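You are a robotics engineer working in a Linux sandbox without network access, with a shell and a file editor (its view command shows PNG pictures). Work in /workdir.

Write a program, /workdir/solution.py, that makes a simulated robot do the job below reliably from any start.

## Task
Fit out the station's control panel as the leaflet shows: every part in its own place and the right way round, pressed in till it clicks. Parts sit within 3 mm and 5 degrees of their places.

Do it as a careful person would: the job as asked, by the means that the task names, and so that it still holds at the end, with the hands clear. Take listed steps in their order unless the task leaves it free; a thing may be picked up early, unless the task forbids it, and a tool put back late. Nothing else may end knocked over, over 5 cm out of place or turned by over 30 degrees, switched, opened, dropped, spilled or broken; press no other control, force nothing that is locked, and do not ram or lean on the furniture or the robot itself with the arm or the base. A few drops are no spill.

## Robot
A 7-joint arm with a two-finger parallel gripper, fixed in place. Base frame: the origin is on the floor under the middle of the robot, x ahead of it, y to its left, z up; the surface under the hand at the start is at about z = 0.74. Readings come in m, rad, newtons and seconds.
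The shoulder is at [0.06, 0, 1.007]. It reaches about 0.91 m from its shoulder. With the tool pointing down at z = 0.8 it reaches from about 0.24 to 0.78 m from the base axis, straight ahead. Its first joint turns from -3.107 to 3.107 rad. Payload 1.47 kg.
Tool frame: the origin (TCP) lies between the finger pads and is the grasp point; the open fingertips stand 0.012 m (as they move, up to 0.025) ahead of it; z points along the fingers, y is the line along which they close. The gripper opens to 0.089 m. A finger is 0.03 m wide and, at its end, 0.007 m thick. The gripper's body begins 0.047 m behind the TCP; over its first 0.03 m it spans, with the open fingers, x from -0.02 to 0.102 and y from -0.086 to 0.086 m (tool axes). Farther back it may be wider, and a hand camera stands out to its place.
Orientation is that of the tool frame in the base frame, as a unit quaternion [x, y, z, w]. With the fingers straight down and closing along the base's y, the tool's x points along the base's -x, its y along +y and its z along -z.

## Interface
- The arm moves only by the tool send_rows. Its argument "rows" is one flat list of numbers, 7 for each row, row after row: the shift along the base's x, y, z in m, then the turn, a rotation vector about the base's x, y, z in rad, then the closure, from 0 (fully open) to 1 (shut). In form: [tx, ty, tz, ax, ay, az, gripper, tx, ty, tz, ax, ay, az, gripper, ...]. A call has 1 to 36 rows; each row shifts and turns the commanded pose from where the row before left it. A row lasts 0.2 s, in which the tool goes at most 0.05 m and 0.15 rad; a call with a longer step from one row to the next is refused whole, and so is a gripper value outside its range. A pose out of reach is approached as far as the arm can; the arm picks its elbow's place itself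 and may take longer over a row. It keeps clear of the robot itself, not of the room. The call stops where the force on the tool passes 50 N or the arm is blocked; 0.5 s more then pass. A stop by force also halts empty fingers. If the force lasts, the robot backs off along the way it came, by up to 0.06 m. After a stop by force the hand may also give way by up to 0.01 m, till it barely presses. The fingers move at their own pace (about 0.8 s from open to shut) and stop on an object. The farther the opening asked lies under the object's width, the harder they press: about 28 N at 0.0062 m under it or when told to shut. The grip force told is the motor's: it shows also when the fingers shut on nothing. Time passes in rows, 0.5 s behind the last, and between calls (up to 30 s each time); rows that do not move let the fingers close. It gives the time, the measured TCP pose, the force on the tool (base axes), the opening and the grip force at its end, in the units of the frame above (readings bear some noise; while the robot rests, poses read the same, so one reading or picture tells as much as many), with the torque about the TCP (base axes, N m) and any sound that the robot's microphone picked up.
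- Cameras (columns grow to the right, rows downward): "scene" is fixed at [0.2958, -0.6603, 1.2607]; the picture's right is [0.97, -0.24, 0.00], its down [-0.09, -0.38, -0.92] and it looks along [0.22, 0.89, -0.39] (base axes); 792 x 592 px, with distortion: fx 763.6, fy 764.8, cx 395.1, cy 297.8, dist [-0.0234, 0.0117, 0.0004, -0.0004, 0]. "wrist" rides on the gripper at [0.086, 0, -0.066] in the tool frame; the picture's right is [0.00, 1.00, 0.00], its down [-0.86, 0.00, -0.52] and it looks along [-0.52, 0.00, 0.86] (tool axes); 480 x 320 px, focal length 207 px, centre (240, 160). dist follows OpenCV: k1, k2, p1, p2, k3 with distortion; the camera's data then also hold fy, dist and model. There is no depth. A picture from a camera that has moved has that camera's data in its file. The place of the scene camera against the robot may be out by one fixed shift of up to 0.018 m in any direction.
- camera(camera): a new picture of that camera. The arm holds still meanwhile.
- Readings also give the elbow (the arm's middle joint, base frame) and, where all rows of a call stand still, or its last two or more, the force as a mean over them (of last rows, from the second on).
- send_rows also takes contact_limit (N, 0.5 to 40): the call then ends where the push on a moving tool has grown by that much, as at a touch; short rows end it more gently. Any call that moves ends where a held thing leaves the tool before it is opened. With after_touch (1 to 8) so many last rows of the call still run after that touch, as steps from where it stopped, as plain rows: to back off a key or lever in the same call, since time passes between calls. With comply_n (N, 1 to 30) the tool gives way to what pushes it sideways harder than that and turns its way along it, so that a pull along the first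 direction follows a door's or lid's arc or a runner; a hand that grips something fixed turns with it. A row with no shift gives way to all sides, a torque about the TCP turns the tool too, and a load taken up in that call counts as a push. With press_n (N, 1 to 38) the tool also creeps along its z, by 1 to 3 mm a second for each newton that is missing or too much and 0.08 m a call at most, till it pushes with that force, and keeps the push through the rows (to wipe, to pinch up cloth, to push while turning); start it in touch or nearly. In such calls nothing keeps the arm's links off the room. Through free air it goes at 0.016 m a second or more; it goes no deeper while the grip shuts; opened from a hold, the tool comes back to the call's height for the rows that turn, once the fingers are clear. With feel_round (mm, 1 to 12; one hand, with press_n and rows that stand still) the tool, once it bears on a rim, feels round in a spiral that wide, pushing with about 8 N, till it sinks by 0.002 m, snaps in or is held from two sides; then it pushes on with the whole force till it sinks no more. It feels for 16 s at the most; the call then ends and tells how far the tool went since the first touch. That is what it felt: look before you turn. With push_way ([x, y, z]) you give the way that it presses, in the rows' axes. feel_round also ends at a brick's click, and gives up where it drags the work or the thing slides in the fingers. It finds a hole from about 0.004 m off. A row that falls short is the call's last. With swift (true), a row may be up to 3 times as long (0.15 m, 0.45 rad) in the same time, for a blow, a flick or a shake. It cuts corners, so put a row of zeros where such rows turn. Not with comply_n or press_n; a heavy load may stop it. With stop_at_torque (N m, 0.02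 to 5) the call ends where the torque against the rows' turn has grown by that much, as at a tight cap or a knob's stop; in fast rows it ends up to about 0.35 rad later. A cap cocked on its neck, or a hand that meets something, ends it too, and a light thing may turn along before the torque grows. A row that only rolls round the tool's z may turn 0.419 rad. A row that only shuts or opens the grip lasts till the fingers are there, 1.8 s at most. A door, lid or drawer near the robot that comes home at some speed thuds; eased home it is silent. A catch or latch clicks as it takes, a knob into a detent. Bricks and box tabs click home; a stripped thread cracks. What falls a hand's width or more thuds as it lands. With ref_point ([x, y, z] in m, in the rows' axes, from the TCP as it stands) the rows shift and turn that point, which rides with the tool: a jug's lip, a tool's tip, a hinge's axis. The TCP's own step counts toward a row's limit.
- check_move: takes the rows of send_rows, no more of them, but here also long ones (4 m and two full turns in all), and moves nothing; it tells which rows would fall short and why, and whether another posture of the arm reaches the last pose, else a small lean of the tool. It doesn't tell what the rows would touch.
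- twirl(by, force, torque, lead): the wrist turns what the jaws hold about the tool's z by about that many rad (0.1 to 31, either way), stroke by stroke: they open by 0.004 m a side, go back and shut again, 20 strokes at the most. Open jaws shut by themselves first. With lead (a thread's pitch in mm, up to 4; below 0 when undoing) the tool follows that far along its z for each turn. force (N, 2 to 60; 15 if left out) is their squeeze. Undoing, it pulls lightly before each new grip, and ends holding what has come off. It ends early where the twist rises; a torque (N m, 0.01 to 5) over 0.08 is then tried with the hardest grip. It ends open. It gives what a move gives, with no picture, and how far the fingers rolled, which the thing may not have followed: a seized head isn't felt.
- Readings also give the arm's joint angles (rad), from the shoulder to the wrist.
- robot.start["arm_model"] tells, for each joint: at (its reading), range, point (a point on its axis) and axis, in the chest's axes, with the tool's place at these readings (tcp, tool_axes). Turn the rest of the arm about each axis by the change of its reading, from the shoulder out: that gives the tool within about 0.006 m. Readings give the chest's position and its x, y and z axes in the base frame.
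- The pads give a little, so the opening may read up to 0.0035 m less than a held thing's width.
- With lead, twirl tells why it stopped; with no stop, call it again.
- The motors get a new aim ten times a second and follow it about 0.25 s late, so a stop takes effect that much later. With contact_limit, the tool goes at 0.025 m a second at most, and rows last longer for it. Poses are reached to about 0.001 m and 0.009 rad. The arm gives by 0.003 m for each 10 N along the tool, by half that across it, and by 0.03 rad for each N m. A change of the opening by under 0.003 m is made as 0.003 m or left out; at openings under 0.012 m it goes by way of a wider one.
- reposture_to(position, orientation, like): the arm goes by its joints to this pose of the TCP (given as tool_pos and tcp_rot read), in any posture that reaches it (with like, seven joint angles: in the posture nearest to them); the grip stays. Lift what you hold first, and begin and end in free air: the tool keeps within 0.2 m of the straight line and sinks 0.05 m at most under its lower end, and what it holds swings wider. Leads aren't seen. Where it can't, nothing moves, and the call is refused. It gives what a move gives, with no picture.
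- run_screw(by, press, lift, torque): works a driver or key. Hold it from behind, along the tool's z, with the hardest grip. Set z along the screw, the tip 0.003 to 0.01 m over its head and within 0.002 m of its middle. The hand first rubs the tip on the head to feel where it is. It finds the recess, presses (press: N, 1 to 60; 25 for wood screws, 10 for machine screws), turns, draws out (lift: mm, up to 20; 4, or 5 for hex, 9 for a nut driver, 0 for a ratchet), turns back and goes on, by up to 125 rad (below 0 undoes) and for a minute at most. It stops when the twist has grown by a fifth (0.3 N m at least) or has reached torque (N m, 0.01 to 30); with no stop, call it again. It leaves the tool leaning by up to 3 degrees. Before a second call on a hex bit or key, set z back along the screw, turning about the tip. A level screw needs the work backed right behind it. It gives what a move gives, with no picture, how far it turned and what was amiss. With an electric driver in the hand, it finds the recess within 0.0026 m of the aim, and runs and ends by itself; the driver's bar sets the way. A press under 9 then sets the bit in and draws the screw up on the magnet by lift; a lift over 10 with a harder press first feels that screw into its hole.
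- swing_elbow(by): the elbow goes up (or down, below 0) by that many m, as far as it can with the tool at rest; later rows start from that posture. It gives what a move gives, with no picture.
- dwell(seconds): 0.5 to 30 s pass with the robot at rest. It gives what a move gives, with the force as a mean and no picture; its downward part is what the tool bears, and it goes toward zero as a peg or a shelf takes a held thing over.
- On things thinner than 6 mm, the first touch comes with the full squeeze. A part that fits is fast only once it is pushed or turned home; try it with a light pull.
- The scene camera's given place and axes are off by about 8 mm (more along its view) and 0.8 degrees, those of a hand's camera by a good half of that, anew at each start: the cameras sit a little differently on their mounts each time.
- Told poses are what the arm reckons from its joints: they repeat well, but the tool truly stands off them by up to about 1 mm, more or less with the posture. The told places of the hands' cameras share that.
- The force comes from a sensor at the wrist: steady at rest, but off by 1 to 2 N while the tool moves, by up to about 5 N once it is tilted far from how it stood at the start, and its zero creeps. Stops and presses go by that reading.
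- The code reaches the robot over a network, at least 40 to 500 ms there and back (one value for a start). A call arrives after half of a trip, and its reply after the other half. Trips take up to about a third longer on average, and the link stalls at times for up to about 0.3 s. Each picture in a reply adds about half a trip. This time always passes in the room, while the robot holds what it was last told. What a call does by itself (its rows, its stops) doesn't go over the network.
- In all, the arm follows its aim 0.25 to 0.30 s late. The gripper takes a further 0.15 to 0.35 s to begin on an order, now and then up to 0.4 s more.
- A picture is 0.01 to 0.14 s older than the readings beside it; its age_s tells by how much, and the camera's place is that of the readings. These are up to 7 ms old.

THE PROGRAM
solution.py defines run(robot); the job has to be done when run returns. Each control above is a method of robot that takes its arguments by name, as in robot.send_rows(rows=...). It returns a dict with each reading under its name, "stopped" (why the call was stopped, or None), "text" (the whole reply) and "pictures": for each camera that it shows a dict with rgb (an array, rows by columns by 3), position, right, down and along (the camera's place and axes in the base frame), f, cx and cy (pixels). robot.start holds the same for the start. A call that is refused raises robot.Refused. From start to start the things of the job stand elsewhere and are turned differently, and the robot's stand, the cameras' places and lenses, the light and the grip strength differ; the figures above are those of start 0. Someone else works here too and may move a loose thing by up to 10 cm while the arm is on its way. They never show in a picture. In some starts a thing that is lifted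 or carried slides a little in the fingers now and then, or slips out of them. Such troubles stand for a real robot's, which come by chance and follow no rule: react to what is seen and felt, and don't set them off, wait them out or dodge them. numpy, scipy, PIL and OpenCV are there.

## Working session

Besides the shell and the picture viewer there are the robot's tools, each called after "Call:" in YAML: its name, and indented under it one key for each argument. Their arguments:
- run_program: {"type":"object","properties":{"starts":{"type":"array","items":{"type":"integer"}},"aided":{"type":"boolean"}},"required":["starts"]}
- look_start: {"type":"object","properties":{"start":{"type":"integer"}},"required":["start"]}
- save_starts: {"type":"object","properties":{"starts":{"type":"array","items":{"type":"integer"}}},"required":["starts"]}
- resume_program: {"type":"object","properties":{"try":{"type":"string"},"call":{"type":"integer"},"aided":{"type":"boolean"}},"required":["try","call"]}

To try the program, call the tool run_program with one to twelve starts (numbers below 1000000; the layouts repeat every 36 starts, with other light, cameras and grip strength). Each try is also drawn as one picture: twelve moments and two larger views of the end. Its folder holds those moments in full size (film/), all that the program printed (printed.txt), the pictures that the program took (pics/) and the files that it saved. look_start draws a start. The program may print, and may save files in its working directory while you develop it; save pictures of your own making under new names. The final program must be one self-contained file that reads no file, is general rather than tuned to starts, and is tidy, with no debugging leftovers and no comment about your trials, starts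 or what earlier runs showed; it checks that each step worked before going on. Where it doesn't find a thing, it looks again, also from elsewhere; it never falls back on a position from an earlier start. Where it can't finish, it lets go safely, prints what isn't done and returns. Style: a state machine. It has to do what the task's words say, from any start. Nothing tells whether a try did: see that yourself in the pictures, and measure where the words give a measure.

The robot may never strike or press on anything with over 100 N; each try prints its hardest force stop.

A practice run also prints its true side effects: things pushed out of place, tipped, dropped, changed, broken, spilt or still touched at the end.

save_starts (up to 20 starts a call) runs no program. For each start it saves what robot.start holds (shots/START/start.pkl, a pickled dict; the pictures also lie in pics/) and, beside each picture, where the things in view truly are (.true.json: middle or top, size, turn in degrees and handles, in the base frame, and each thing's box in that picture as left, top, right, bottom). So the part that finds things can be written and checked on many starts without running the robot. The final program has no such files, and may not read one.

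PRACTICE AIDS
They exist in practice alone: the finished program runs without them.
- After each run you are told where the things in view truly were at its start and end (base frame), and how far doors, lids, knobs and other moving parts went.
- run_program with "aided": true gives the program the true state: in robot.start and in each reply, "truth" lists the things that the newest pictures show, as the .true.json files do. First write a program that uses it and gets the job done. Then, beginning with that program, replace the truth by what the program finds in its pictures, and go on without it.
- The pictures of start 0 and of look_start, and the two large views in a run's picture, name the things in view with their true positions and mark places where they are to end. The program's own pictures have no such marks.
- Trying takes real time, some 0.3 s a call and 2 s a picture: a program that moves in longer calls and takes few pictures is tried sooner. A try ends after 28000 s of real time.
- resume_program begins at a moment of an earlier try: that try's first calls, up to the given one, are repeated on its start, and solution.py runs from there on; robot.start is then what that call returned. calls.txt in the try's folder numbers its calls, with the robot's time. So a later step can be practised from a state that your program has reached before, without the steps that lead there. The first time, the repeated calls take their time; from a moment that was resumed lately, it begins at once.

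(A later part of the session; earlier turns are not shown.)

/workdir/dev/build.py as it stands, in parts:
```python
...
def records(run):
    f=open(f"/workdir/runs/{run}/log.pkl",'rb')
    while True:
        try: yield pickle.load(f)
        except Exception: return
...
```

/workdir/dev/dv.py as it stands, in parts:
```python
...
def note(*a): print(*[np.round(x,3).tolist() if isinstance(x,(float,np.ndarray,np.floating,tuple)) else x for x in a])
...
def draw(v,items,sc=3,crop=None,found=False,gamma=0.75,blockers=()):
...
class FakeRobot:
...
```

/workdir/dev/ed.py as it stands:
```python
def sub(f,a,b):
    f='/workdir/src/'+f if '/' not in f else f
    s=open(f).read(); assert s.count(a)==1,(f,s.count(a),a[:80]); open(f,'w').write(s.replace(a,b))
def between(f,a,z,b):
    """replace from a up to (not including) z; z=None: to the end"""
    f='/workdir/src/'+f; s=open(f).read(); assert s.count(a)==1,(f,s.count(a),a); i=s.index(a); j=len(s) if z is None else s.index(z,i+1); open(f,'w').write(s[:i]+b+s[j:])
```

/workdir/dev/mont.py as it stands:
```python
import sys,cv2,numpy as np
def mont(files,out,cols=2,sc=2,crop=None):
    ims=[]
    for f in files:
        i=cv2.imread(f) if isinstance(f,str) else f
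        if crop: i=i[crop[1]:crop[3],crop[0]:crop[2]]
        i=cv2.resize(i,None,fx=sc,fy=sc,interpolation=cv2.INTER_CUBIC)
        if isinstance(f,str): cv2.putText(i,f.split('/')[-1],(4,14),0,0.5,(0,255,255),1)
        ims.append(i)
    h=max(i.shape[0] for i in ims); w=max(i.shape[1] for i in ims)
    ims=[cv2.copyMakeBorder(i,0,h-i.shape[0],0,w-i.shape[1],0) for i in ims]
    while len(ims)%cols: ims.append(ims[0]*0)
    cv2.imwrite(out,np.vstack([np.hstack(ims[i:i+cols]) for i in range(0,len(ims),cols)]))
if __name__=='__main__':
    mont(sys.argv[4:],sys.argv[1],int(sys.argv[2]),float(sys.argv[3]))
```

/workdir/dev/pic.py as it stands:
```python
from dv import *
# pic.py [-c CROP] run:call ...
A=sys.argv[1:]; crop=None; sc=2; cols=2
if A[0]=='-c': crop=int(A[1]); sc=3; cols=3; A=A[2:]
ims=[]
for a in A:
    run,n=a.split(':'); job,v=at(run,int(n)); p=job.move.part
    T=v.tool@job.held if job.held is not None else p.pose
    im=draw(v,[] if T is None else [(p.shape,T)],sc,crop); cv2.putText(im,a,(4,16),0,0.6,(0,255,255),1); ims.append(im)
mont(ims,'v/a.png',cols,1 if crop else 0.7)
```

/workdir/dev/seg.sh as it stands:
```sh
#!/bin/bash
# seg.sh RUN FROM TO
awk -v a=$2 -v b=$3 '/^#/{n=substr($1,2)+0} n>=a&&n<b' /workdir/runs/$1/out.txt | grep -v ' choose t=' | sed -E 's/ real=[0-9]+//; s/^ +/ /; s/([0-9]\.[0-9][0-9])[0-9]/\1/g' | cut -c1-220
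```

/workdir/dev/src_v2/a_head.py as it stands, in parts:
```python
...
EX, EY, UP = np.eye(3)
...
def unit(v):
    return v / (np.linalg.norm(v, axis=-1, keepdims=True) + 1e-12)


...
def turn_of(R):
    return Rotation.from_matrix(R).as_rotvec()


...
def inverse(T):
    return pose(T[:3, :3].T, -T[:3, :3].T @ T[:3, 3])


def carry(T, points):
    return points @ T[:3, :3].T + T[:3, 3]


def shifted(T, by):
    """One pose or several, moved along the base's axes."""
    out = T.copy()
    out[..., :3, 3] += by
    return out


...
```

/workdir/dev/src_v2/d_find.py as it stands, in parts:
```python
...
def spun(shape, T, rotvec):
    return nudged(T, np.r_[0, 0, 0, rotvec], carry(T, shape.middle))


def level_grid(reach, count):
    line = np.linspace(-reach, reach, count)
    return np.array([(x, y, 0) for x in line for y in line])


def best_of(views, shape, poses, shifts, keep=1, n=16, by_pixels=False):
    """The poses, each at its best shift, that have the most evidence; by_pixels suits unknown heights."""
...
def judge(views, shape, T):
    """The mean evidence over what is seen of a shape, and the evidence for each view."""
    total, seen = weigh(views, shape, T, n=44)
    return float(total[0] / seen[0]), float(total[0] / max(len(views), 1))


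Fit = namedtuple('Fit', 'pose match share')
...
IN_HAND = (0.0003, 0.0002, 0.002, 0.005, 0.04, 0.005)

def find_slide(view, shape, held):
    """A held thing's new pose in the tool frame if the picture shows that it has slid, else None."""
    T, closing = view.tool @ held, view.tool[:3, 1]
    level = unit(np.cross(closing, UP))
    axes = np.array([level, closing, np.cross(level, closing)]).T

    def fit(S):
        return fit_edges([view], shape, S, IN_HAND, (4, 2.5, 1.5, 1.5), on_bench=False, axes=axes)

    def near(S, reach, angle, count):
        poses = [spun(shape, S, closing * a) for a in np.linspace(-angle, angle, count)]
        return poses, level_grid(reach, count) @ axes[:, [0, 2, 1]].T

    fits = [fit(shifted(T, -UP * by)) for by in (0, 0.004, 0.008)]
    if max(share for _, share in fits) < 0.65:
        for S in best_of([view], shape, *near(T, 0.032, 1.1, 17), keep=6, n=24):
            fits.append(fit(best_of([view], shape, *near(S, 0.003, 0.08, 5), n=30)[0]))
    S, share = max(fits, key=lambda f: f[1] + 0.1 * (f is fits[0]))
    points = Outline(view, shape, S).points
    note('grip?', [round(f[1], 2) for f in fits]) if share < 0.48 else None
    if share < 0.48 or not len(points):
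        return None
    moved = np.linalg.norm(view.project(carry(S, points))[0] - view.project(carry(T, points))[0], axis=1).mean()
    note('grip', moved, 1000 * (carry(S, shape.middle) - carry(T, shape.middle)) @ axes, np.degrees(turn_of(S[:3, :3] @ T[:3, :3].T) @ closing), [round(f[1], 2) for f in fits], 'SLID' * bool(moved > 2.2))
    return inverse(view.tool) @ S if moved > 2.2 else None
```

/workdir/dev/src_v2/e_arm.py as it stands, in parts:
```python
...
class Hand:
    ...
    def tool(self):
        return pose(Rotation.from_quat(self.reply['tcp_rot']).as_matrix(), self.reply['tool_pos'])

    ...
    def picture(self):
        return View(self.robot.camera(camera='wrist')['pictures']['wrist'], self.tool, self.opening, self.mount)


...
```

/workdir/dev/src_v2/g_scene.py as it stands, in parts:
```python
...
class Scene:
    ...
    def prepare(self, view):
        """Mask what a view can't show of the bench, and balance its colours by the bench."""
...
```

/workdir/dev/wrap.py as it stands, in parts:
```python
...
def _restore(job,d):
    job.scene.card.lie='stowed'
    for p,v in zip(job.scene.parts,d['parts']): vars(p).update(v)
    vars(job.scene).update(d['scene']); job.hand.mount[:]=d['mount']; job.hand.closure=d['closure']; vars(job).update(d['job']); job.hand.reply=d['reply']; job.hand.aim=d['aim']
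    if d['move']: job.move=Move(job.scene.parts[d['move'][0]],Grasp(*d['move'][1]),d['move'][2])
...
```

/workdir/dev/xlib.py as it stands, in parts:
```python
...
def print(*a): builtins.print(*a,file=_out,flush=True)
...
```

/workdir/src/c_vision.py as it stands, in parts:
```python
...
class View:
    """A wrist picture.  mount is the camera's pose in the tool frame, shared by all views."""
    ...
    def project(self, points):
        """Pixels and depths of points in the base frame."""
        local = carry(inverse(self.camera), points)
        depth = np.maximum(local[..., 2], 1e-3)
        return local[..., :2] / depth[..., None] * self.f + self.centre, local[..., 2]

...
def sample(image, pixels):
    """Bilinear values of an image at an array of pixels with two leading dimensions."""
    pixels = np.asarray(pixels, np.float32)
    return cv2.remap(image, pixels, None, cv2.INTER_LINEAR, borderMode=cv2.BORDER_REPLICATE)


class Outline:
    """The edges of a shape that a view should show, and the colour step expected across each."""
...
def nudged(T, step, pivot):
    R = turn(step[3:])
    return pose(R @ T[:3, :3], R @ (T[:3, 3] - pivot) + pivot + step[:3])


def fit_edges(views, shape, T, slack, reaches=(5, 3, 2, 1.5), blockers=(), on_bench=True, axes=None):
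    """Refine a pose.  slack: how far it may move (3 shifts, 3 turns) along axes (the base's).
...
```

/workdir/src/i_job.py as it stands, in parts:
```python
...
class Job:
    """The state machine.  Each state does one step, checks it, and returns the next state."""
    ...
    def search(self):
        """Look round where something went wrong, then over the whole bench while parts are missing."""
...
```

View /workdir/v/a.png

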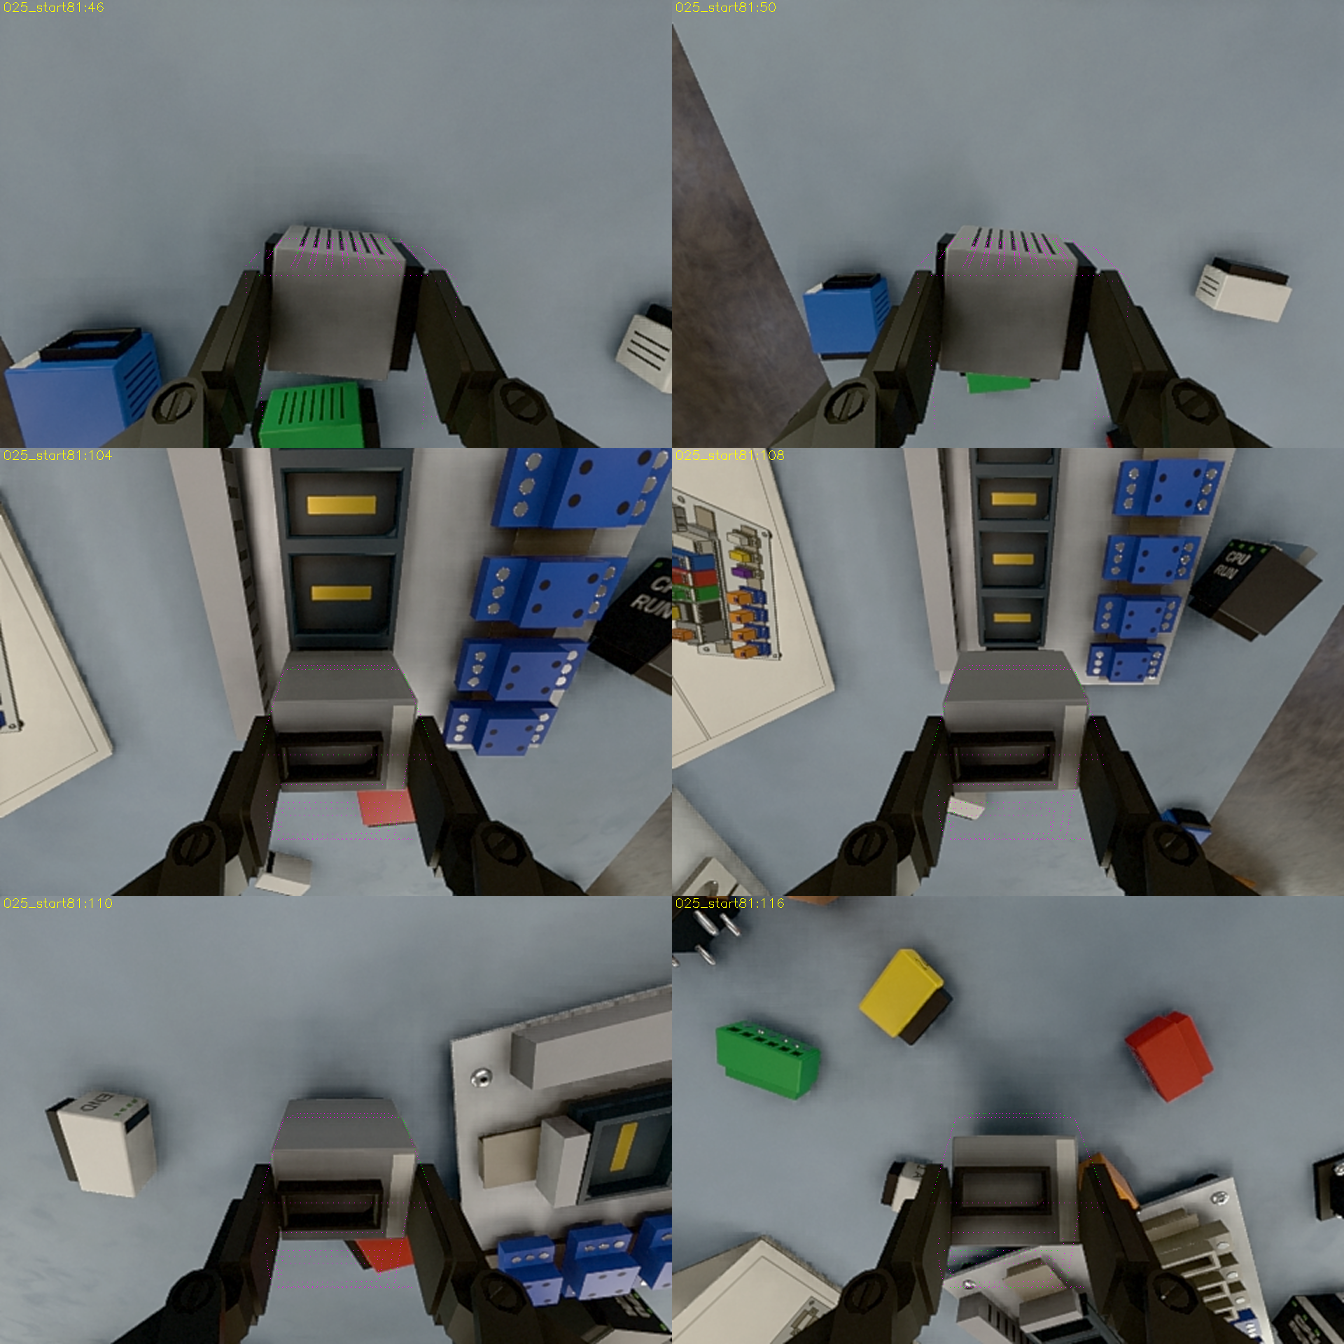

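```bash
cd /workdir && cat > dev/t54.py <<'E'
from dv import *
import dv
# collect in-hand pictures whose nominal share is low (or a sample of the rest)
out=[]
for f in sorted(glob.glob('runs/02[1-9]_*/log.pkl')):
    run=f.split('/')[1]; R=list(records(run)); job=Job(FakeRobot(R[0][2]))
    for i,r in enumerate(R):
        if r[0]!='pic' or r[3]['job'].get('held') is None: continue
        dv._restore(job,r[3]); v=View(r[2]['wrist'],job.hand.tool,job.hand.opening,job.hand.mount); v.image=v.raw*np.float32(job.scene.gain)
        T=v.tool@job.held; closing=v.tool[:3,1]; level=unit(np.cross(closing,UP)); axes=np.array([level,closing,np.cross(level,closing)]).T
        sh=[fit_edges([v],job.move.part.shape,shifted(T,-UP*b),IN_HAND,(4,2.5,1.5,1.5),on_bench=False,axes=axes)[1] for b in (0,)]
        if sh[0]<0.65: out.append((run,r[1],job.move.part.name,sh[0],R[0],r))
pickle.dump(out,open('dev/lowgrip.pkl','wb')); print(len(out))
E
time python dev/t54.py
```

```text
226
real	0m42.946s
user	0m41.294s
sys	0m1.961s
```

```bash
cd /workdir && cat > dev/t55.py <<'E'
from dv import *
import dv
D=pickle.load(open('dev/lowgrip.pkl','rb'))
def load(d):
    job=Job(FakeRobot(d[4][2])); r=d[5]; dv._restore(job,r[3]); v=View(r[2]['wrist'],job.hand.tool,job.hand.opening,job.hand.mount); job.scene.prepare(v); return job,v
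def by_edges(view,shape,poses,shifts,keep):
    """The poses, each at its best shift, whose outlines lie on the most edges of the picture."""
    slopes=np.stack([ndimage.maximum_filter(np.linalg.norm(s,axis=2),3) for s in np.gradient(view.image,axis=(0,1))],-1)
    found=[]
    for T in poses:
        o=Outline(view,shape,T)
        if len(o.points)<6: continue
        o.search(T,1)
        px=view.project(carry(T,o.points)+shifts[:,None])[0]
        strength=np.minimum(np.sum(sample(slopes,px)*np.abs(o.normal[:,::-1]),-1)/8,1)
        sc=strength@o.weight/o.weight.sum()
        found.append((sc.max(),shifted(T,shifts[sc.argmax()])))
    return sorted(found,key=lambda f:-f[0])[:keep]
if __name__=='__main__':
  for d in D:
    if (d[0],d[1]) not in [('025_start81',n) for n in range(40,120)]+[('024_start70',n) for n in (60,65,235)] and not (d[0]=='025_start80'): continue
    job,view=load(d); shape=job.move.part.shape
    T=view.tool@job.held; closing=view.tool[:3,1]; level=unit(np.cross(closing,UP)); axes=np.array([level,closing,np.cross(level,closing)]).T
    def desc(S): return np.round(1000*(carry(S,shape.middle)-carry(T,shape.middle))@axes).astype(int).tolist(),int(np.degrees(turn_of(S[:3,:3]@T[:3,:3].T)@closing))
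    t=time.time()
    poses=[nudged(shifted(T,-UP*b),np.r_[0,0,0,closing*a],view.tool[:3,3]) for a in np.linspace(-1.1,1.1,23) for b in (0.008,0.024)]
    shifts=level_grid(0.01,11)@axes[:,[0,2,1]].T
    F=by_edges(view,shape,poses,shifts,8)
    res=[]
    for sc,S in F:
        S2,sh=fit_edges([view],shape,S,IN_HAND,(4,2.5,1.5,1.5),on_bench=False,axes=axes); res.append((round(sh,2),round(float(sc),2),*desc(S2)))
    print(d[0],d[1],d[2][:9],round(d[3],2),sorted(res)[::-1][:2],round(time.time()-t,1))
E
python dev/t55.py
```

```text
024_start70 60 power mod 0.11 [(0.45, 0.88, [22, 0, -21], -48), (0.33, 0.89, [-12, 0, 11], 63)] 0.3
024_start70 65 power mod 0.1 [(0.76, 0.98, [18, 0, -20], -44), (0.74, 0.98, [21, 0, -20], -48)] 0.3
025_start80 62 power mod 0.53 [(0.53, 0.88, [0, 0, 0], 0), (0.4, 0.84, [-23, 0, -8], 46)] 0.4
025_start80 64 power mod 0.54 [(0.55, 0.88, [0, 0, 0], 0), (0.46, 0.85, [2, 0, -2], 14)] 0.3
025_start80 66 power mod 0.54 [(0.54, 0.87, [0, 0, 0], 0), (0.45, 0.84, [2, 0, -2], 14)] 0.3
025_start80 68 power mod 0.53 [(0.53, 0.87, [0, 0, 0], 0), (0.53, 0.86, [-1, 0, 0], 3)] 0.3
025_start80 113 processor 0.61 [(0.58, 0.91, [0, 0, -1], -2), (0.56, 0.95, [1, 0, -1], 4)] 0.2
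025_start80 115 processor 0.5 [(0.45, 0.87, [-1, 0, 1], 8), (0.44, 0.95, [-3, 0, 2], 3)] 0.2
025_start80 143 input mod 0.6 [(0.59, 0.91, [1, 0, -2], 1), (0.58, 0.99, [2, 0, -2], 1)] 0.2
025_start80 145 input mod 0.52 [(0.5, 0.98, [2, 0, -2], 1), (0.5, 0.94, [1, 0, -2], 2)] 0.2
025_start80 175 output mo 0.58 [(0.54, 0.93, [1, 0, -1], 1), (0.54, 0.88, [-1, 0, 1], 0)] 0.2
025_start80 201 analogue  0.63 [(0.6, 0.96, [3, 0, -2], 0), (0.56, 0.99, [-1, 0, 0], 0)] 0.2
025_start80 203 analogue  0.52 [(0.49, 0.96, [1, 0, -2], 1), (0.48, 0.96, [2, 0, 0], 20)] 0.2
025_start80 291 terminal  0.59 [(0.83, 1.0, [0, 0, 0], 12), (0.56, 1.0, [-3, 0, 2], -9)] 0.2
025_start80 319 terminal  0.65 [(0.77, 1.0, [-4, 0, 0], 12), (0.61, 1.0, [-8, 0, 2], 2)] 0.2
025_start80 544 purple fu 0.55 [(0.64, 1.0, [1, 0, -35], -14), (0.63, 1.0, [50, 0, 16], -62)] 0.1
025_start81 46 power mod 0.28 [(0.57, 0.94, [3, -1, -28], 0), (0.57, 0.92, [2, -1, -28], 3)] 0.3
025_start81 50 power mod 0.28 [(0.62, 0.9, [2, -1, -25], -6), (0.57, 0.92, [3, -1, -27], 0)] 0.3
025_start81 53 power mod 0.26 [(0.63, 0.95, [2, -1, -27], 0), (0.61, 0.91, [2, -1, -26], -5)] 0.3
025_start81 57 power mod 0.26 [(0.61, 0.9, [2, -1, -26], -5), (0.6, 0.93, [3, -1, -28], 0)] 0.3
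025_start81 59 power mod 0.24 [(0.63, 0.94, [2, -1, -26], -5), (0.62, 0.96, [2, -1, -26], -2)] 0.3
025_start81 63 power mod 0.23 [(0.58, 0.94, [3, -1, -28], 0), (0.54, 0.88, [3, -1, -29], 1)] 0.3
025_start81 65 power mod 0.24 [(0.5, 0.91, [1, 1, -11], -5), (0.42, 0.91, [0, 1, -11], -6)] 0.3
025_start81 104 power mod 0.13 [(0.77, 0.98, [-1, 0, -19], -5), (0.76, 0.98, [-1, 0, -19], -5)] 0.2
025_start81 108 power mod 0.15 [(0.76, 0.97, [0, 0, -19], -5), (0.76, 0.97, [0, -1, -19], -5)] 0.3
025_start81 110 power mod 0.15 [(0.74, 0.96, [0, 0, -19], -4), (0.74, 0.96, [0, 0, -19], -5)] 0.3
025_start81 114 power mod 0.13 [(0.77, 0.84, [-1, 0, -19], -4), (0.76, 0.97, [-1, 0, -19], -4)] 0.3
025_start81 116 power mod 0.15 [(0.83, 0.97, [15, 0, -20], -40), (0.78, 0.95, [13, 0, -20], -36)] 0.3
```

```bash
cd /workdir && cat > dev/t56.py <<'E'
from t55 import *
import dv,multiprocessing as mp
def one(i):
    d=D[i]; job,view=load(d); shape=job.move.part.shape; L=[]
    dv.note=lambda *a:L.append(a)
    h=find_slide(view,shape,job.held)
    if h is None: return d[:3],None,L[-1][-2] if L and L[-1][0]=='grip' else L[-1][-1]
    a=L[-1]; return d[:3],(np.round(a[2]).tolist(),round(float(a[3]))),a[4]
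if __name__=='__main__':
    cv2.setNumThreads(1)
    with mp.Pool(4) as p: R=p.map(one,range(len(D)))
    pickle.dump(R,open(sys.argv[1],'wb'))
    if len(sys.argv)>2:
        for a,b in zip(pickle.load(open(sys.argv[2],'rb')),R):
            if a[1]!=b[1]: print(a[0],a[1],'->',b[1],b[2])
E
nproc; time python dev/t56.py /tmp/old.pkl
python - <<'E'
import sys; sys.path.insert(0,'dev')
from ed import *
sub('d_find.py',"""    if max(share for _, share in fits) < 0.65:
""","""    if max(share for _, share in fits) < 0.65:
        fits += [fit(shifted(T, -UP * by)) for by in np.arange(0.012, 0.55 * shape.size.max(), 0.004)]
""")
E
python dev/t56.py /tmp/new.pkl /tmp/old.pkl
```

```text
2
('022_start57', 720, 'yellow fuse carrier') None -> ([0.0, -0.0, -16.0], 2) [0.46, 0.42, 0.55, 0.46, 0.67, 0.41, 0.42, 0.38, 0.56, 0.36, 0.4]
('023_start68', 296, 'analogue module') ([-0.0, 0.0, -27.0], 0) -> ([0.0, 0.0, -26.0], 1) [0.13, 0.14, 0.15, 0.36, 0.5, 0.83, 0.83, 0.83, 0.83, 0.83, 0.81, 0.57, 0.82, 0.53, 0.62]
('025_start81', 46, 'power module') None -> ([1.0, -1.0, -26.0], 1) [0.27, 0.29, 0.33, 0.41, 0.5, 0.51, 0.56, 0.54, 0.49, 0.25, 0.27, 0.14, 0.41, 0.17, 0.16]
('025_start81', 50, 'power module') None -> ([1.0, -1.0, -25.0], 0) [0.27, 0.29, 0.33, 0.4, 0.46, 0.52, 0.54, 0.52, 0.43, 0.22, 0.23, 0.17, 0.21, 0.23, 0.15]
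('025_start81', 53, 'power module') None -> ([1.0, -1.0, -27.0], 1) [0.27, 0.29, 0.35, 0.38, 0.49, 0.58, 0.59, 0.57, 0.51, 0.23, 0.14, 0.26, 0.12, 0.44, 0.19]
('025_start81', 57, 'power module') None -> ([1.0, -1.0, -24.0], 0) [0.26, 0.29, 0.33, 0.41, 0.48, 0.53, 0.53, 0.52, 0.44, 0.24, 0.24, 0.14, 0.2, 0.15, 0.15]
('025_start81', 59, 'power module') None -> ([1.0, -1.0, -25.0], 1) [0.25, 0.3, 0.34, 0.43, 0.49, 0.56, 0.57, 0.56, 0.43, 0.29, 0.17, 0.33, 0.19, 0.23, 0.14]
('025_start81', 63, 'power module') None -> ([1.0, -1.0, -26.0], -1) [0.22, 0.28, 0.34, 0.38, 0.46, 0.55, 0.57, 0.56, 0.46, 0.35, 0.28, 0.14, 0.42, 0.22, 0.22]
('025_start81', 65, 'power module') ([1.0, 1.0, -11.0], -5) -> ([2.0, 1.0, -26.0], -1) [0.25, 0.34, 0.5, 0.5, 0.5, 0.49, 0.56, 0.56, 0.45, 0.37, 0.23, 0.43, 0.18, 0.26, 0.43]
('025_start81', 104, 'power module') None -> ([-0.0, -0.0, -19.0], -5) [0.12, 0.25, 0.29, 0.27, 0.44, 0.76, 0.77, 0.26, 0.29, 0.37, 0.35, 0.29, 0.44, 0.28, 0.36]
('025_start81', 108, 'power module') None -> ([-0.0, -0.0, -20.0], -5) [0.15, 0.21, 0.26, 0.28, 0.44, 0.76, 0.46, 0.34, 0.28, 0.35, 0.33, 0.34, 0.34, 0.26, 0.35]
('025_start81', 110, 'power module') None -> ([0.0, -0.0, -20.0], -5) [0.14, 0.21, 0.27, 0.26, 0.41, 0.75, 0.4, 0.33, 0.21, 0.31, 0.32, 0.23, 0.32, 0.28, 0.33]
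('025_start81', 114, 'power module') None -> ([-0.0, -0.0, -19.0], -4) [0.13, 0.19, 0.27, 0.31, 0.43, 0.76, 0.38, 0.27, 0.21, 0.31, 0.18, 0.35, 0.25, 0.27, 0.38]
real	0m52.967s
user	1m40.033s
sys	0m2.626s
```

```bash
cd /workdir && sh dev/seg.sh 022_start57 690 740 | cut -c1-150 | grep -v -e travel -e ways | head -40; rm -f v/a.png; python dev/pic.py -c 400 022_start57:705 022_start57:718 022_start57:720
```

```text
#696 inspect t=1632
 move yellow fuse carrier flat [0 0 1] plug 2.41
 refit yellow fuse carrier flat [0.00 0.01] [0 0 1] 2.88 0.66
#700 take t=1641
 down [-0.46 -0.08 -0.47] 0.00131
 width 0.03 0.03 17.40
#703 align t=1650
 grip 10.65 [-0.17 0.06 -9.98] 5.37 [0.37 0.37 0.49 0.39 0.4 0.4 0.38 0.36 0.24] SLID
 seat [0.02 0.08 -0.16] 0.78 off [2.11 -1.81 8.64] [0.08 -5.52 -0.04]
 grip? [0.4 0.45 0.44 0.36 0.37 0.36 0.4 0.32 0.4]
 seat [-0.07 -0 -0.00] 0.73 off [0.43 -0.98 10.20] [0.15 -0.28 0.05]
#707 plug t=1661
 touch [-0.27 -0.98 -1.09] False
 press 10 [-0.95 -0.73 -14.09] [0.19 -0.38 0.05] [-4 -4.2 13.4] False
 press 18 [-1.00 -0.73 -14.19] [0.03 -0.32 -0.19] [-1.2 -3.1 17] False
 press 27 [-2.21 -0.42 -18.19] [0.37 -0.55 -0.20] [-3.8 -4.2 26.7] False
 press 36 [-2.00 -0.43 -18.29] [0.44 -1.02 -0.31] [-0.6 -5 34.8] False
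 eased [-2.99 -1.27 -17.98] [0.92 -0.07 -0.12] [5.4 2.4 4.2]
#714 try_pull t=1675
 pull True None
#716 align t=1680
 grip 5.20 [0.14 -0.13 -4.69] -1.08 [0.42 0.61 0.61 0.45 0.43 0.37 0.42 0.4 0.41] SLID
 seat [-0.03 0.22 -0.08] 0.72 off [-0.22 -0.03 14.21] [-0.04 1.31 -0.29]
 grip? [0.46 0.42 0.55 0.41 0.42 0.38 0.56 0.36 0.4]
 seat [-0.09 0.13 -0.10] 0.72 off [-0.63 -0.30 10.91] [0.15 0.28 0.01]
#720 plug t=1684
 touch [-1.76 0.54 -0.68] False
 press 10 [-3.05 -0.06 -22.68] [0.04 0.23 -0.08] [1.1 -0.7 0.1] False
 press 18 [-2.69 -0.00 -22.88] [0.03 -0.63 -0.08] [-1.8 -3.7 16.1] False
 press 27 [-2.55 0.01 -22.98] [0.12 -0.84 -0.09] [-0.5 -2.6 25.8] False
 press 36 [-2.48 0.10 -22.98] [0.21 -1.06 -0.09] [1.3 -2.6 33.7] False
 eased [-3.38 -1.14 -23.18] [0.73 -0.22 -0.01] [4.4 0.9 6.4]
#727 try_pull t=1699
 pull True stopped in row 4: the force on the tool changed by as much as was asked; the commanded pose now lies on the row's line, as far along as the
#728 release t=1701
 verify 2.28
#731 inspect t=1705
 move white fuse carrier flat [1 0 0] [1 0 0] 1.95
 refit white fuse carrier flat [0.00 0.00] [1 0 0] 2.68 0.88
#733 take t=1710
```

View /workdir/v/a.png

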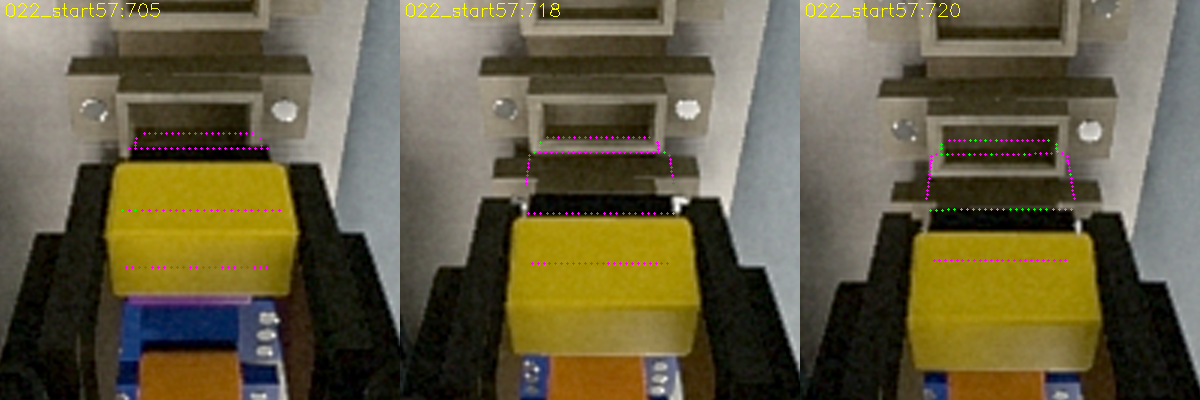

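```bash
cd /workdir && cat > dev/t57.py <<'E'
from t55 import *
import multiprocessing as mp
def cands(i):
    d=D[i]; job,view=load(d); shape=job.move.part.shape
    T=view.tool@job.held; closing=view.tool[:3,1]; level=unit(np.cross(closing,UP)); axes=np.array([level,closing,np.cross(level,closing)]).T
    def desc(S): return np.round(1000*(carry(S,shape.middle)-carry(T,shape.middle))@axes).astype(int)[[0,2]].tolist()+[int(np.degrees(turn_of(S[:3,:3]@T[:3,:3].T)@closing))]
    def fit(S): return fit_edges([view], shape, S, IN_HAND, (4, 2.5, 1.5, 1.5), on_bench=False, axes=axes)
    def near(S, reach, angle, count):
        poses = [spun(shape, S, closing * a) for a in np.linspace(-angle, angle, count)]
        return poses, level_grid(reach, count) @ axes[:, [0, 2, 1]].T
    fits = [fit(shifted(T, -UP * by)) for by in (0, 0.004, 0.008)]
    if max(share for _, share in fits) < 0.65:
        fits += [fit(shifted(T, -UP * by)) for by in np.arange(0.012, 0.55 * shape.size.max(), 0.004)]
        for S in best_of([view], shape, *near(T, 0.032, 1.1, 17), keep=6, n=24):
            fits.append(fit(best_of([view], shape, *near(S, 0.003, 0.08, 5), n=30)[0]))
    out=[]
    for S,sh in fits:
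        P=Outline(view,shape,S).points
        mv=np.linalg.norm(view.project(carry(S,P))[0]-view.project(carry(T,P))[0],axis=1).mean() if len(P) else 0
        out.append((sh,judge([view],shape,S)[0],desc(S),mv))
    return d[:3],out
if __name__=='__main__':
    cv2.setNumThreads(1)
    with mp.Pool(2) as p: R=p.map(cands,range(len(D)))
    pickle.dump(R,open('/tmp/cands.pkl','wb'))
E
python dev/t57.py; cat > dev/t58.py <<'E'
import pickle
R=pickle.load(open('/tmp/cands.pkl','rb'))
f=lambda c:f'{c[0]:.2f}/{c[1]:.1f}{c[2]}'
for d,C in R:
    a=max(C,key=lambda c:c[0]+0.1*(c is C[0])); b=max(C,key=lambda c:c[0]+0.1*c[1]+0.1*(c is C[0]))
    sl=lambda c:c[0]>=0.48 and c[3]>2.2
    if (sl(a) or sl(b)) and (a is not b or a[1]<1 or a[0]<0.62): print(d[0][:3]+d[0][-2:],d[1],d[2][:8],'nom',f(C[0]),'old',f(a),'new',f(b) if b is not a else '=')
E
python dev/t58.py
```

```text
02140 141 input mo nom 0.48/2.4[0, 0, -4] old 0.48/2.4[0, 0, -4] new 0.56/2.8[0, -3, -9]
02156 492 terminal nom 0.37/1.8[0, -1, -1] old 0.51/2.1[0, -6, -4] new 0.46/2.7[21, -30, -43]
02257 705 yellow f nom 0.37/1.9[0, -2, 0] old 0.50/0.9[0, -10, 5] new 0.40/2.9[25, -27, 17]
02257 718 yellow f nom 0.42/-0.0[0, 1, 0] old 0.61/-0.6[0, -5, -1] new 0.45/3.0[33, -14, 8]
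02257 720 yellow f nom 0.46/-0.2[0, 2, -5] old 0.67/-1.8[0, -16, 2] new 0.56/2.8[30, -7, 17]
02259 528 relay 4 nom 0.18/0.3[0, 0, -3] old 0.50/2.8[-27, -22, 26] new =
02265 163 output m nom 0.35/1.6[0, 0, -1] old 0.56/2.3[0, -8, 2] new 0.56/2.5[0, -12, 0]
02469 172 analogue nom 0.57/2.5[1, 0, 0] old 0.57/2.5[1, 0, 0] new =
02475 147 output m nom 0.49/2.2[0, -1, -1] old 0.60/2.4[0, -4, 1] new =
02477 60 power mo nom 0.60/1.8[0, 1, 0] old 0.60/1.8[0, 1, 0] new =
02581 46 power mo nom 0.27/0.9[0, 0, -1] old 0.56/2.4[1, -26, 1] new =
02581 50 power mo nom 0.27/0.8[0, 0, -1] old 0.54/2.2[1, -25, 0] new =
02581 53 power mo nom 0.27/1.0[0, 0, 0] old 0.59/2.4[1, -27, 0] new =
02581 57 power mo nom 0.26/1.0[0, 0, -1] old 0.53/2.2[1, -24, 0] new 0.53/2.3[1, -26, 0]
02581 59 power mo nom 0.25/1.0[0, 0, 0] old 0.57/2.5[1, -25, 0] new =
02581 63 power mo nom 0.22/1.0[0, 0, 0] old 0.57/2.5[1, -26, 0] new =
02581 65 power mo nom 0.25/1.0[0, 0, -1] old 0.56/2.3[2, -26, -1] new =
02582 170 output m nom 0.39/2.4[1, -1, -2] old 0.50/2.5[0, -4, -1] new =
```

```bash
cd /workdir && sed -i 's/keep=6, n=24):/keep=6, n=24, by_pixels=True):/; s/n=30)\[0\]))/n=30, by_pixels=True)[0]))/' dev/t57.py && cp /tmp/cands.pkl /tmp/cands0.pkl && python dev/t57.py && cat > dev/t58.py <<'E'
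import pickle
R=pickle.load(open('/tmp/cands.pkl','rb')); R0=pickle.load(open('/tmp/cands0.pkl','rb'))
f=lambda c:f'{c[0]:.2f}/{c[1]:.1f}{c[2]}'
for (d,C),(_,C0) in zip(R,R0):
    a=max(C0,key=lambda c:c[0]+0.1*(c is C0[0])); b=max(C,key=lambda c:c[0]+0.05*c[1]+0.1*(c is C[0]))
    sl=lambda c:c[0]>=0.48 and c[3]>2.2
    if (sl(a) or sl(b)) and (max(abs(x-y) for x,y in zip(a[2],b[2]))>1 or sl(a)!=sl(b)) or b[0]<0.48: print(d[0][:3]+d[0][-2:],d[1],d[2][:8],'nom',f(C[0]),'old',f(a),'new',f(b))
E
python dev/t58.py
```

```text
02140 141 input mo nom 0.48/2.4[0, 0, -4] old 0.48/2.4[0, 0, -4] new 0.67/2.8[0, -3, -12]
02140 781 yellow f nom 0.59/2.8[0, -1, 3] old 0.59/2.8[0, -1, 3] new 0.75/2.8[2, -3, 13]
02147 941 purple f nom 0.59/2.9[0, 0, 0] old 0.59/2.9[0, 0, 0] new 0.72/2.9[-4, 3, 25]
02154 37 power mo nom 0.40/1.8[0, 1, 1] old 0.40/1.8[0, 1, 1] new 0.40/1.8[0, 1, 1]
02154 131 processo nom 0.45/1.5[0, -1, 0] old 0.45/1.5[0, -1, 0] new 0.45/1.5[0, -1, 0]
02154 298 end modu nom 0.48/2.4[0, 0, 1] old 0.48/2.4[0, 0, 1] new 0.48/2.4[0, 0, 1]
02154 548 relay 1 nom 0.60/2.4[0, 1, 0] old 0.60/2.4[0, 1, 0] new 0.70/2.5[-3, -1, 6]
02156 492 terminal nom 0.37/1.8[0, -1, -1] old 0.51/2.1[0, -6, -4] new 0.82/2.5[-1, -3, -26]
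02257 705 yellow f nom 0.37/1.9[0, -2, 0] old 0.50/0.9[0, -10, 5] new 0.75/2.9[-2, 7, 2]
02257 707 yellow f nom 0.40/0.8[0, 0, 0] old 0.40/0.8[0, 0, 0] new 0.91/2.8[-9, 22, -7]
02257 718 yellow f nom 0.42/-0.0[0, 1, 0] old 0.61/-0.6[0, -5, -1] new 0.92/2.9[-3, 22, 4]
02257 720 yellow f nom 0.46/-0.2[0, 2, -5] old 0.67/-1.8[0, -16, 2] new 0.95/2.7[-7, 30, 3]
02259 528 relay 4 nom 0.18/0.3[0, 0, -3] old 0.50/2.8[-27, -22, 26] new 0.93/2.6[-14, -5, 12]
02260 254 end modu nom 0.28/0.8[0, 0, 0] old 0.38/2.4[-22, -29, -49] new 0.93/2.6[-12, -1, -8]
02264 562 purple f nom 0.52/2.7[0, -1, 1] old 0.52/2.7[0, -1, 1] new 0.78/2.9[-2, 1, 25]
02265 163 output m nom 0.35/1.6[0, 0, -1] old 0.56/2.3[0, -8, 2] new 0.78/2.6[2, -11, -4]
02470 60 power mo nom 0.14/-0.6[0, 1, -1] old 0.33/1.0[31, -35, -23] new 0.65/1.1[17, -20, -43]
02470 65 power mo nom 0.07/0.1[0, 1, -1] old 0.69/2.3[22, -20, -49] new 0.78/2.3[17, -20, -43]
02470 111 processo nom 0.48/1.5[0, 0, 0] old 0.48/1.5[0, 0, 0] new 0.48/1.5[0, 0, 0]
02470 237 analogue nom 0.21/0.1[0, -1, 0] old 0.37/1.3[26, -35, 45] new 0.49/1.3[27, -32, 28]
02474 485 relay 3 nom 0.38/2.4[0, 0, -1] old 0.38/2.4[0, 0, -1] new 0.91/2.9[-4, -7, 1]
02474 617 purple f nom 0.60/3.0[0, 0, 2] old 0.60/3.0[0, 0, 2] new 0.80/2.9[0, 0, 15]
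02475 147 output m nom 0.49/2.2[0, -1, -1] old 0.60/2.4[0, -4, 1] new 0.79/2.5[1, -4, 4]
02476 69 processo nom 0.33/-1.1[0, 0, 1] old 0.43/2.3[28, 3, 53] new 0.44/2.5[25, 2, 18]
02581 57 power mo nom 0.26/1.0[0, 0, -1] old 0.53/2.2[1, -24, 0] new 0.61/2.5[3, -29, -2]
02581 59 power mo nom 0.25/1.0[0, 0, 0] old 0.57/2.5[1, -25, 0] new 0.57/2.6[3, -27, 0]
02581 63 power mo nom 0.22/1.0[0, 0, 0] old 0.57/2.5[1, -26, 0] new 0.59/2.7[3, -29, 0]
02581 116 power mo nom 0.17/0.2[0, -1, 2] old 0.71/2.2[18, -21, -43] new 0.85/2.2[15, -20, -39]
02582 170 output m nom 0.39/2.4[1, -1, -2] old 0.50/2.5[0, -4, -1] new 0.60/2.7[3, -5, 2]
02582 172 output m nom 0.40/2.3[0, 0, 0] old 0.40/2.3[0, 0, 0] new 0.57/2.5[-1, 2, 3]
02584 241 end modu nom 0.49/2.2[0, 0, 0] old 0.49/2.2[0, 0, 0] new 0.93/2.9[-7, 0, 12]
02589 626 purple f nom 0.64/2.8[0, 0, 2] old 0.64/2.8[0, 0, 2] new 0.75/2.8[-3, 3, 22]
```

```bash
cd /workdir && python - <<'E'
import sys; sys.path.insert(0,'dev')
from ed import *
sub('d_find.py',"""        for S in best_of([view], shape, *near(T, 0.032, 1.1, 17), keep=6, n=24):
            fits.append(fit(best_of([view], shape, *near(S, 0.003, 0.08, 5), n=30)[0]))
""","""        for S in best_of([view], shape, *near(T, 0.032, 1.1, 17), keep=6, n=24, by_pixels=True):
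            fits.append(fit(best_of([view], shape, *near(S, 0.003, 0.08, 5), n=30, by_pixels=True)[0]))
""")
E
cat > dev/t59.py <<'E'
from t55 import *
import dv
ims=[]; dv.note=lambda *a:None
for a in sys.argv[1:]:
    r,n=a.split(':'); d=[d for d in D if d[0][:3]+d[0][-2:]==r and d[1]==int(n)][0]; job,v=load(d); sh=job.move.part.shape
    h=find_slide(v,sh,job.held)
    for H in job.held,h:
        if H is None: ims.append(np.zeros((330,330,3),np.uint8)); continue
        im=draw(v,[(sh,v.tool@H)],3,330); cv2.putText(im,a,(4,16),0,0.6,(0,255,255),1); ims.append(im)
    L=open(f'runs/{d[0]}/out.txt').read().split('\n'); k=[i for i,l in enumerate(L) if l.startswith('#') and int(l[1:].split()[0])<int(n)][-1]
    print(a,[l.strip()[:70] for l in L[k:k+12] if any(w in l for w in('#','placed','touch','refit'))][:5])
mont(ims,'v/a.png',4,1)
E
rm -f v/a.png; python dev/t59.py 02147:941 02264:562 02474:617 02589:626 02154:548 02140:781
```

```text
02147:941 ['#937 align t=2138 real=1086', '#941 plug t=2143 real=1091', 'touch [-0.055 0.319 6.26] False', '#946 release t=2152 real=1096']
02264:562 ['#558 align t=1177 real=690', '#562 plug t=1183 real=697', 'touch [0.569 -0.284 9.155] False', '#567 release t=1190 real=702']
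02474:617 ['#615 align t=1344 real=843', '#619 plug t=1350 real=848', 'touch [-0.388 0.291 7.291] False', '#624 release t=1358 real=854']
02589:626 ['#622 align t=1387 real=922', '#626 plug t=1392 real=927', 'touch [0.516 -0.132 7.131] False', '#631 release t=1401 real=932']
02154:548 ['#546 set_down t=1208 real=642', 'placed [0.344 0.296 -0.936] True [-0.1 -0.1 2.2]', '#552 choose t=1222 real=649', '#552 inspect t=1222 real=650', 'refit relay 1 flat [0.002 0.006] [-0 -1 -0] 2.59 0.92']
02140:781 ['#779 align t=1646 real=864', '#783 plug t=1653 real=869', 'touch [0.084 0.179 6.909] False', '#788 release t=1660 real=875']
```

View /workdir/v/a.png

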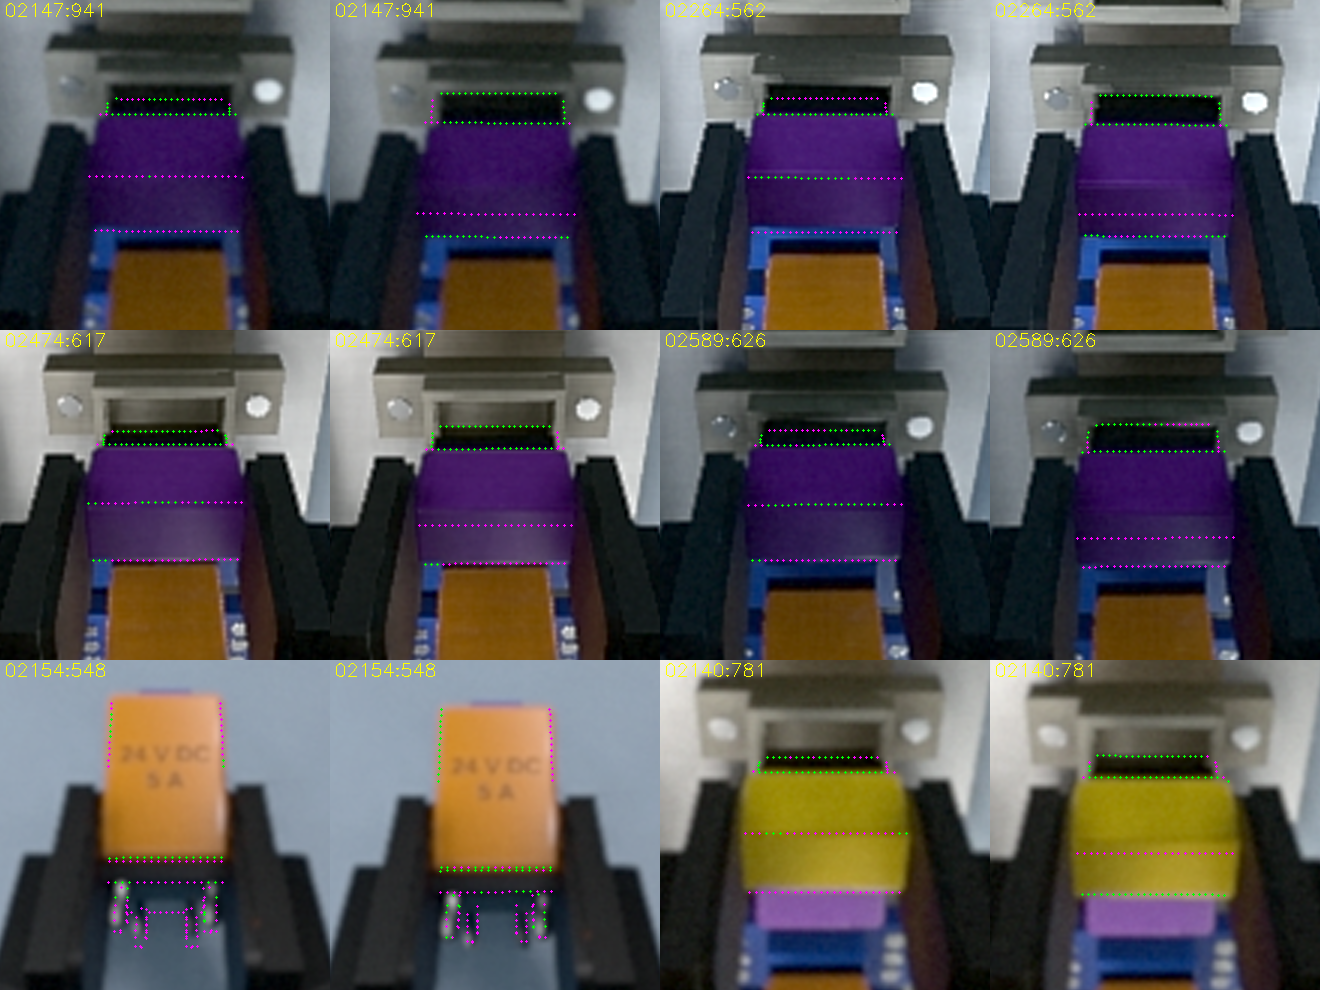

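```bash
cd /workdir && python - <<'E'
import sys; sys.path.insert(0,'dev')
from ed import *
between('d_find.py','def find_slide(view, shape, held):',None,'''def find_slide(view, shape, held):
    """A held thing's new pose in the tool frame if the picture shows that it has slid, else None.

    The farther from the expected pose a fit starts, the more clearly it has to win.
    """
    T, closing = view.tool @ held, view.tool[:3, 1]
    level = unit(np.cross(closing, UP))
    axes = np.array([level, closing, np.cross(level, closing)]).T

    def fit(S):
        S, share = fit_edges([view], shape, S, IN_HAND, (4, 2.5, 1.5, 1.5), on_bench=False, axes=axes)
        return Fit(S, judge([view], shape, S)[0], share)

    def near(S, reach, angle, count, keep, n):
        poses = [spun(shape, S, closing * a) for a in np.linspace(-angle, angle, count)]
        return best_of([view], shape, poses, level_grid(reach, count) @ axes[:, [0, 2, 1]].T, keep, n, by_pixels=True)

    fits = [(fit(shifted(T, -UP * by)), bonus) for by, bonus in ((0, 0.28), (0.004, 0.18), (0.008, 0.18))]
    if max(found.share for found, _ in fits) < 0.65:
        starts = [shifted(T, -UP * by) for by in np.arange(0.012, 0.55 * shape.size.max(), 0.004)]
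        starts += [near(S, 0.003, 0.08, 5, 1, 30)[0] for S in near(T, 0.032, 1.1, 17, 6, 24)]
        fits += [(fit(S), 0) for S in starts]
    (S, _, share), _ = max(fits, key=lambda f: f[0].share + 0.1 * f[0].match + f[1])
    points = Outline(view, shape, S).points
    note('grip?', [round(f[0].share, 2) for f in fits]) if share < 0.48 else None
    if share < 0.48 or not len(points):
        return None
    moved = np.linalg.norm(view.project(carry(S, points))[0] - view.project(carry(T, points))[0], axis=1).mean()
    note('grip', moved, 1000 * (carry(S, shape.middle) - carry(T, shape.middle)) @ axes, np.degrees(turn_of(S[:3, :3] @ T[:3, :3].T) @ closing), [round(f[0].share, 2) for f in fits], 'SLID' * bool(moved > 2.2))
    return inverse(view.tool) @ S if moved > 2.2 else None
''')
E
cat > dev/t60.py <<'E'
from dv import *
import dv,multiprocessing as mp,re
OLD=dict(vars(dv)); s=open('dev/src_v2/d_find.py').read(); exec(s[s.index('def find_slide'):],OLD); OLD['note']=lambda *a:None
def one(f):
    run=f.split('/')[1]; R=list(records(run)); job=Job(FakeRobot(R[0][2])); out=[]; n=0
    for r in R:
        if r[0]!='pic' or r[3]['job'].get('held') is None: continue
        dv._restore(job,r[3]); v=View(r[2]['wrist'],job.hand.tool,job.hand.opening,job.hand.mount); job.scene.prepare(v); sh=job.move.part.shape; L=[]; n+=1
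        dv.note=lambda *a:L.append(a)
        def desc(h):
            if h is None: return None
            d=1000*v.tool[:3,:3]@(carry(h,sh.middle)-carry(job.held,sh.middle)); return [round(np.hypot(*d[:2])),round(d[2]),round(np.degrees(turn_of(h[:3,:3]@job.held[:3,:3].T)[1]))]
        a,b=desc(OLD['find_slide'](v,sh,job.held)),desc(find_slide(v,sh,job.held))
        if (a is None)!=(b is None) or (a and np.abs(np.subtract(a,b)).max()>1):
            S=L[-1][-2] if L[-1][0]=='grip' else L[-1][-1]
            out.append(f'{run[:3]}{run[-2:]}:{r[1]} {job.move.part.name[:8]} {a} -> {b} {S[:3]} {max(S)}')
    return out,n
if __name__=='__main__':
    cv2.setNumThreads(1)
    with mp.Pool(2) as p: R=p.map(one,sorted(glob.glob('runs/02[1-9]_*/log.pkl')),1)
    for o,n in R:
        for l in o: print(l)
    print(sum(n for o,n in R))
E
time python dev/t60.py
```

```text
02140:141 input mo None -> [0, -3, -10] [0.48, 0.56, 0.24] 0.67
02143:636 relay 2 [6, -7, 13] -> None [0.64, 0.58, 0.55] 0.77
02156:492 terminal [0, -6, -4] -> [1, -3, -26] [0.37, 0.49, 0.51] 0.82
02257:705 yellow f [0, -10, 5] -> [2, 7, 2] [0.37, 0.37, 0.49] 0.75
02257:707 yellow f None -> [9, 22, -8] [0.4, 0.45, 0.44] 0.91
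02257:718 yellow f [0, -5, -1] -> [3, 22, 4] [0.42, 0.61, 0.61] 0.92
02257:720 yellow f None -> [7, 30, 3] [0.46, 0.42, 0.55] 0.95
02259:528 relay 4 [27, -22, 27] -> [14, -5, 12] [0.18, 0.06, 0.04] 0.93
02260:254 end modu None -> [12, -1, -9] [0.28, 0.22, 0.1] 0.93
02260:549 relay 3 None -> [0, -3, -2] [0.8, 0.9, 0.34] 0.9
02265:163 output m [0, -8, 3] -> [2, -11, -4] [0.35, 0.45, 0.56] 0.78
02470:60 power mo None -> [17, -20, -44] [0.14, 0.16, 0.11] 0.65
02470:65 power mo [22, -20, -50] -> [17, -20, -44] [0.07, 0.07, 0.12] 0.78
02470:126 input mo [4, -8, 4] -> None [0.57, 0.59, 0.43] 0.71
02470:237 analogue None -> [27, -32, 29] [0.21, 0.29, 0.28] 0.49
02474:52 power mo [2, -5, 0] -> [2, -7, 0] [0.8, 0.9, 0.9] 0.9
02474:485 relay 3 None -> [4, -7, 2] [0.38, 0.38, 0.22] 0.91
02475:147 output m [0, -4, 1] -> [1, -4, 4] [0.49, 0.6, 0.3] 0.79
02581:46 power mo None -> [1, -26, 1] [0.27, 0.29, 0.33] 0.56
02581:50 power mo None -> [1, -25, 0] [0.27, 0.29, 0.33] 0.54
02581:53 power mo None -> [2, -27, 1] [0.27, 0.29, 0.35] 0.59
02581:57 power mo None -> [3, -29, -3] [0.26, 0.29, 0.33] 0.61
02581:59 power mo None -> [3, -27, 0] [0.25, 0.3, 0.34] 0.57
02581:63 power mo None -> [3, -29, 0] [0.22, 0.28, 0.34] 0.59
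02581:65 power mo [2, -11, -5] -> [3, -27, -1] [0.25, 0.34, 0.5] 0.6
02581:104 power mo None -> [1, -19, -5] [0.12, 0.25, 0.29] 0.77
02581:108 power mo None -> [0, -20, -5] [0.15, 0.21, 0.26] 0.76
02581:110 power mo None -> [0, -20, -5] [0.14, 0.21, 0.27] 0.75
02581:114 power mo None -> [1, -19, -4] [0.13, 0.19, 0.27] 0.76
02581:116 power mo [18, -21, -43] -> [15, -20, -40] [0.17, 0.21, 0.21] 0.85
02584:241 end modu None -> [7, 0, 13] [0.49, 0.42, 0.38] 0.93
2703
real	5m55.964s
user	11m39.977s
sys	0m4.853s
```

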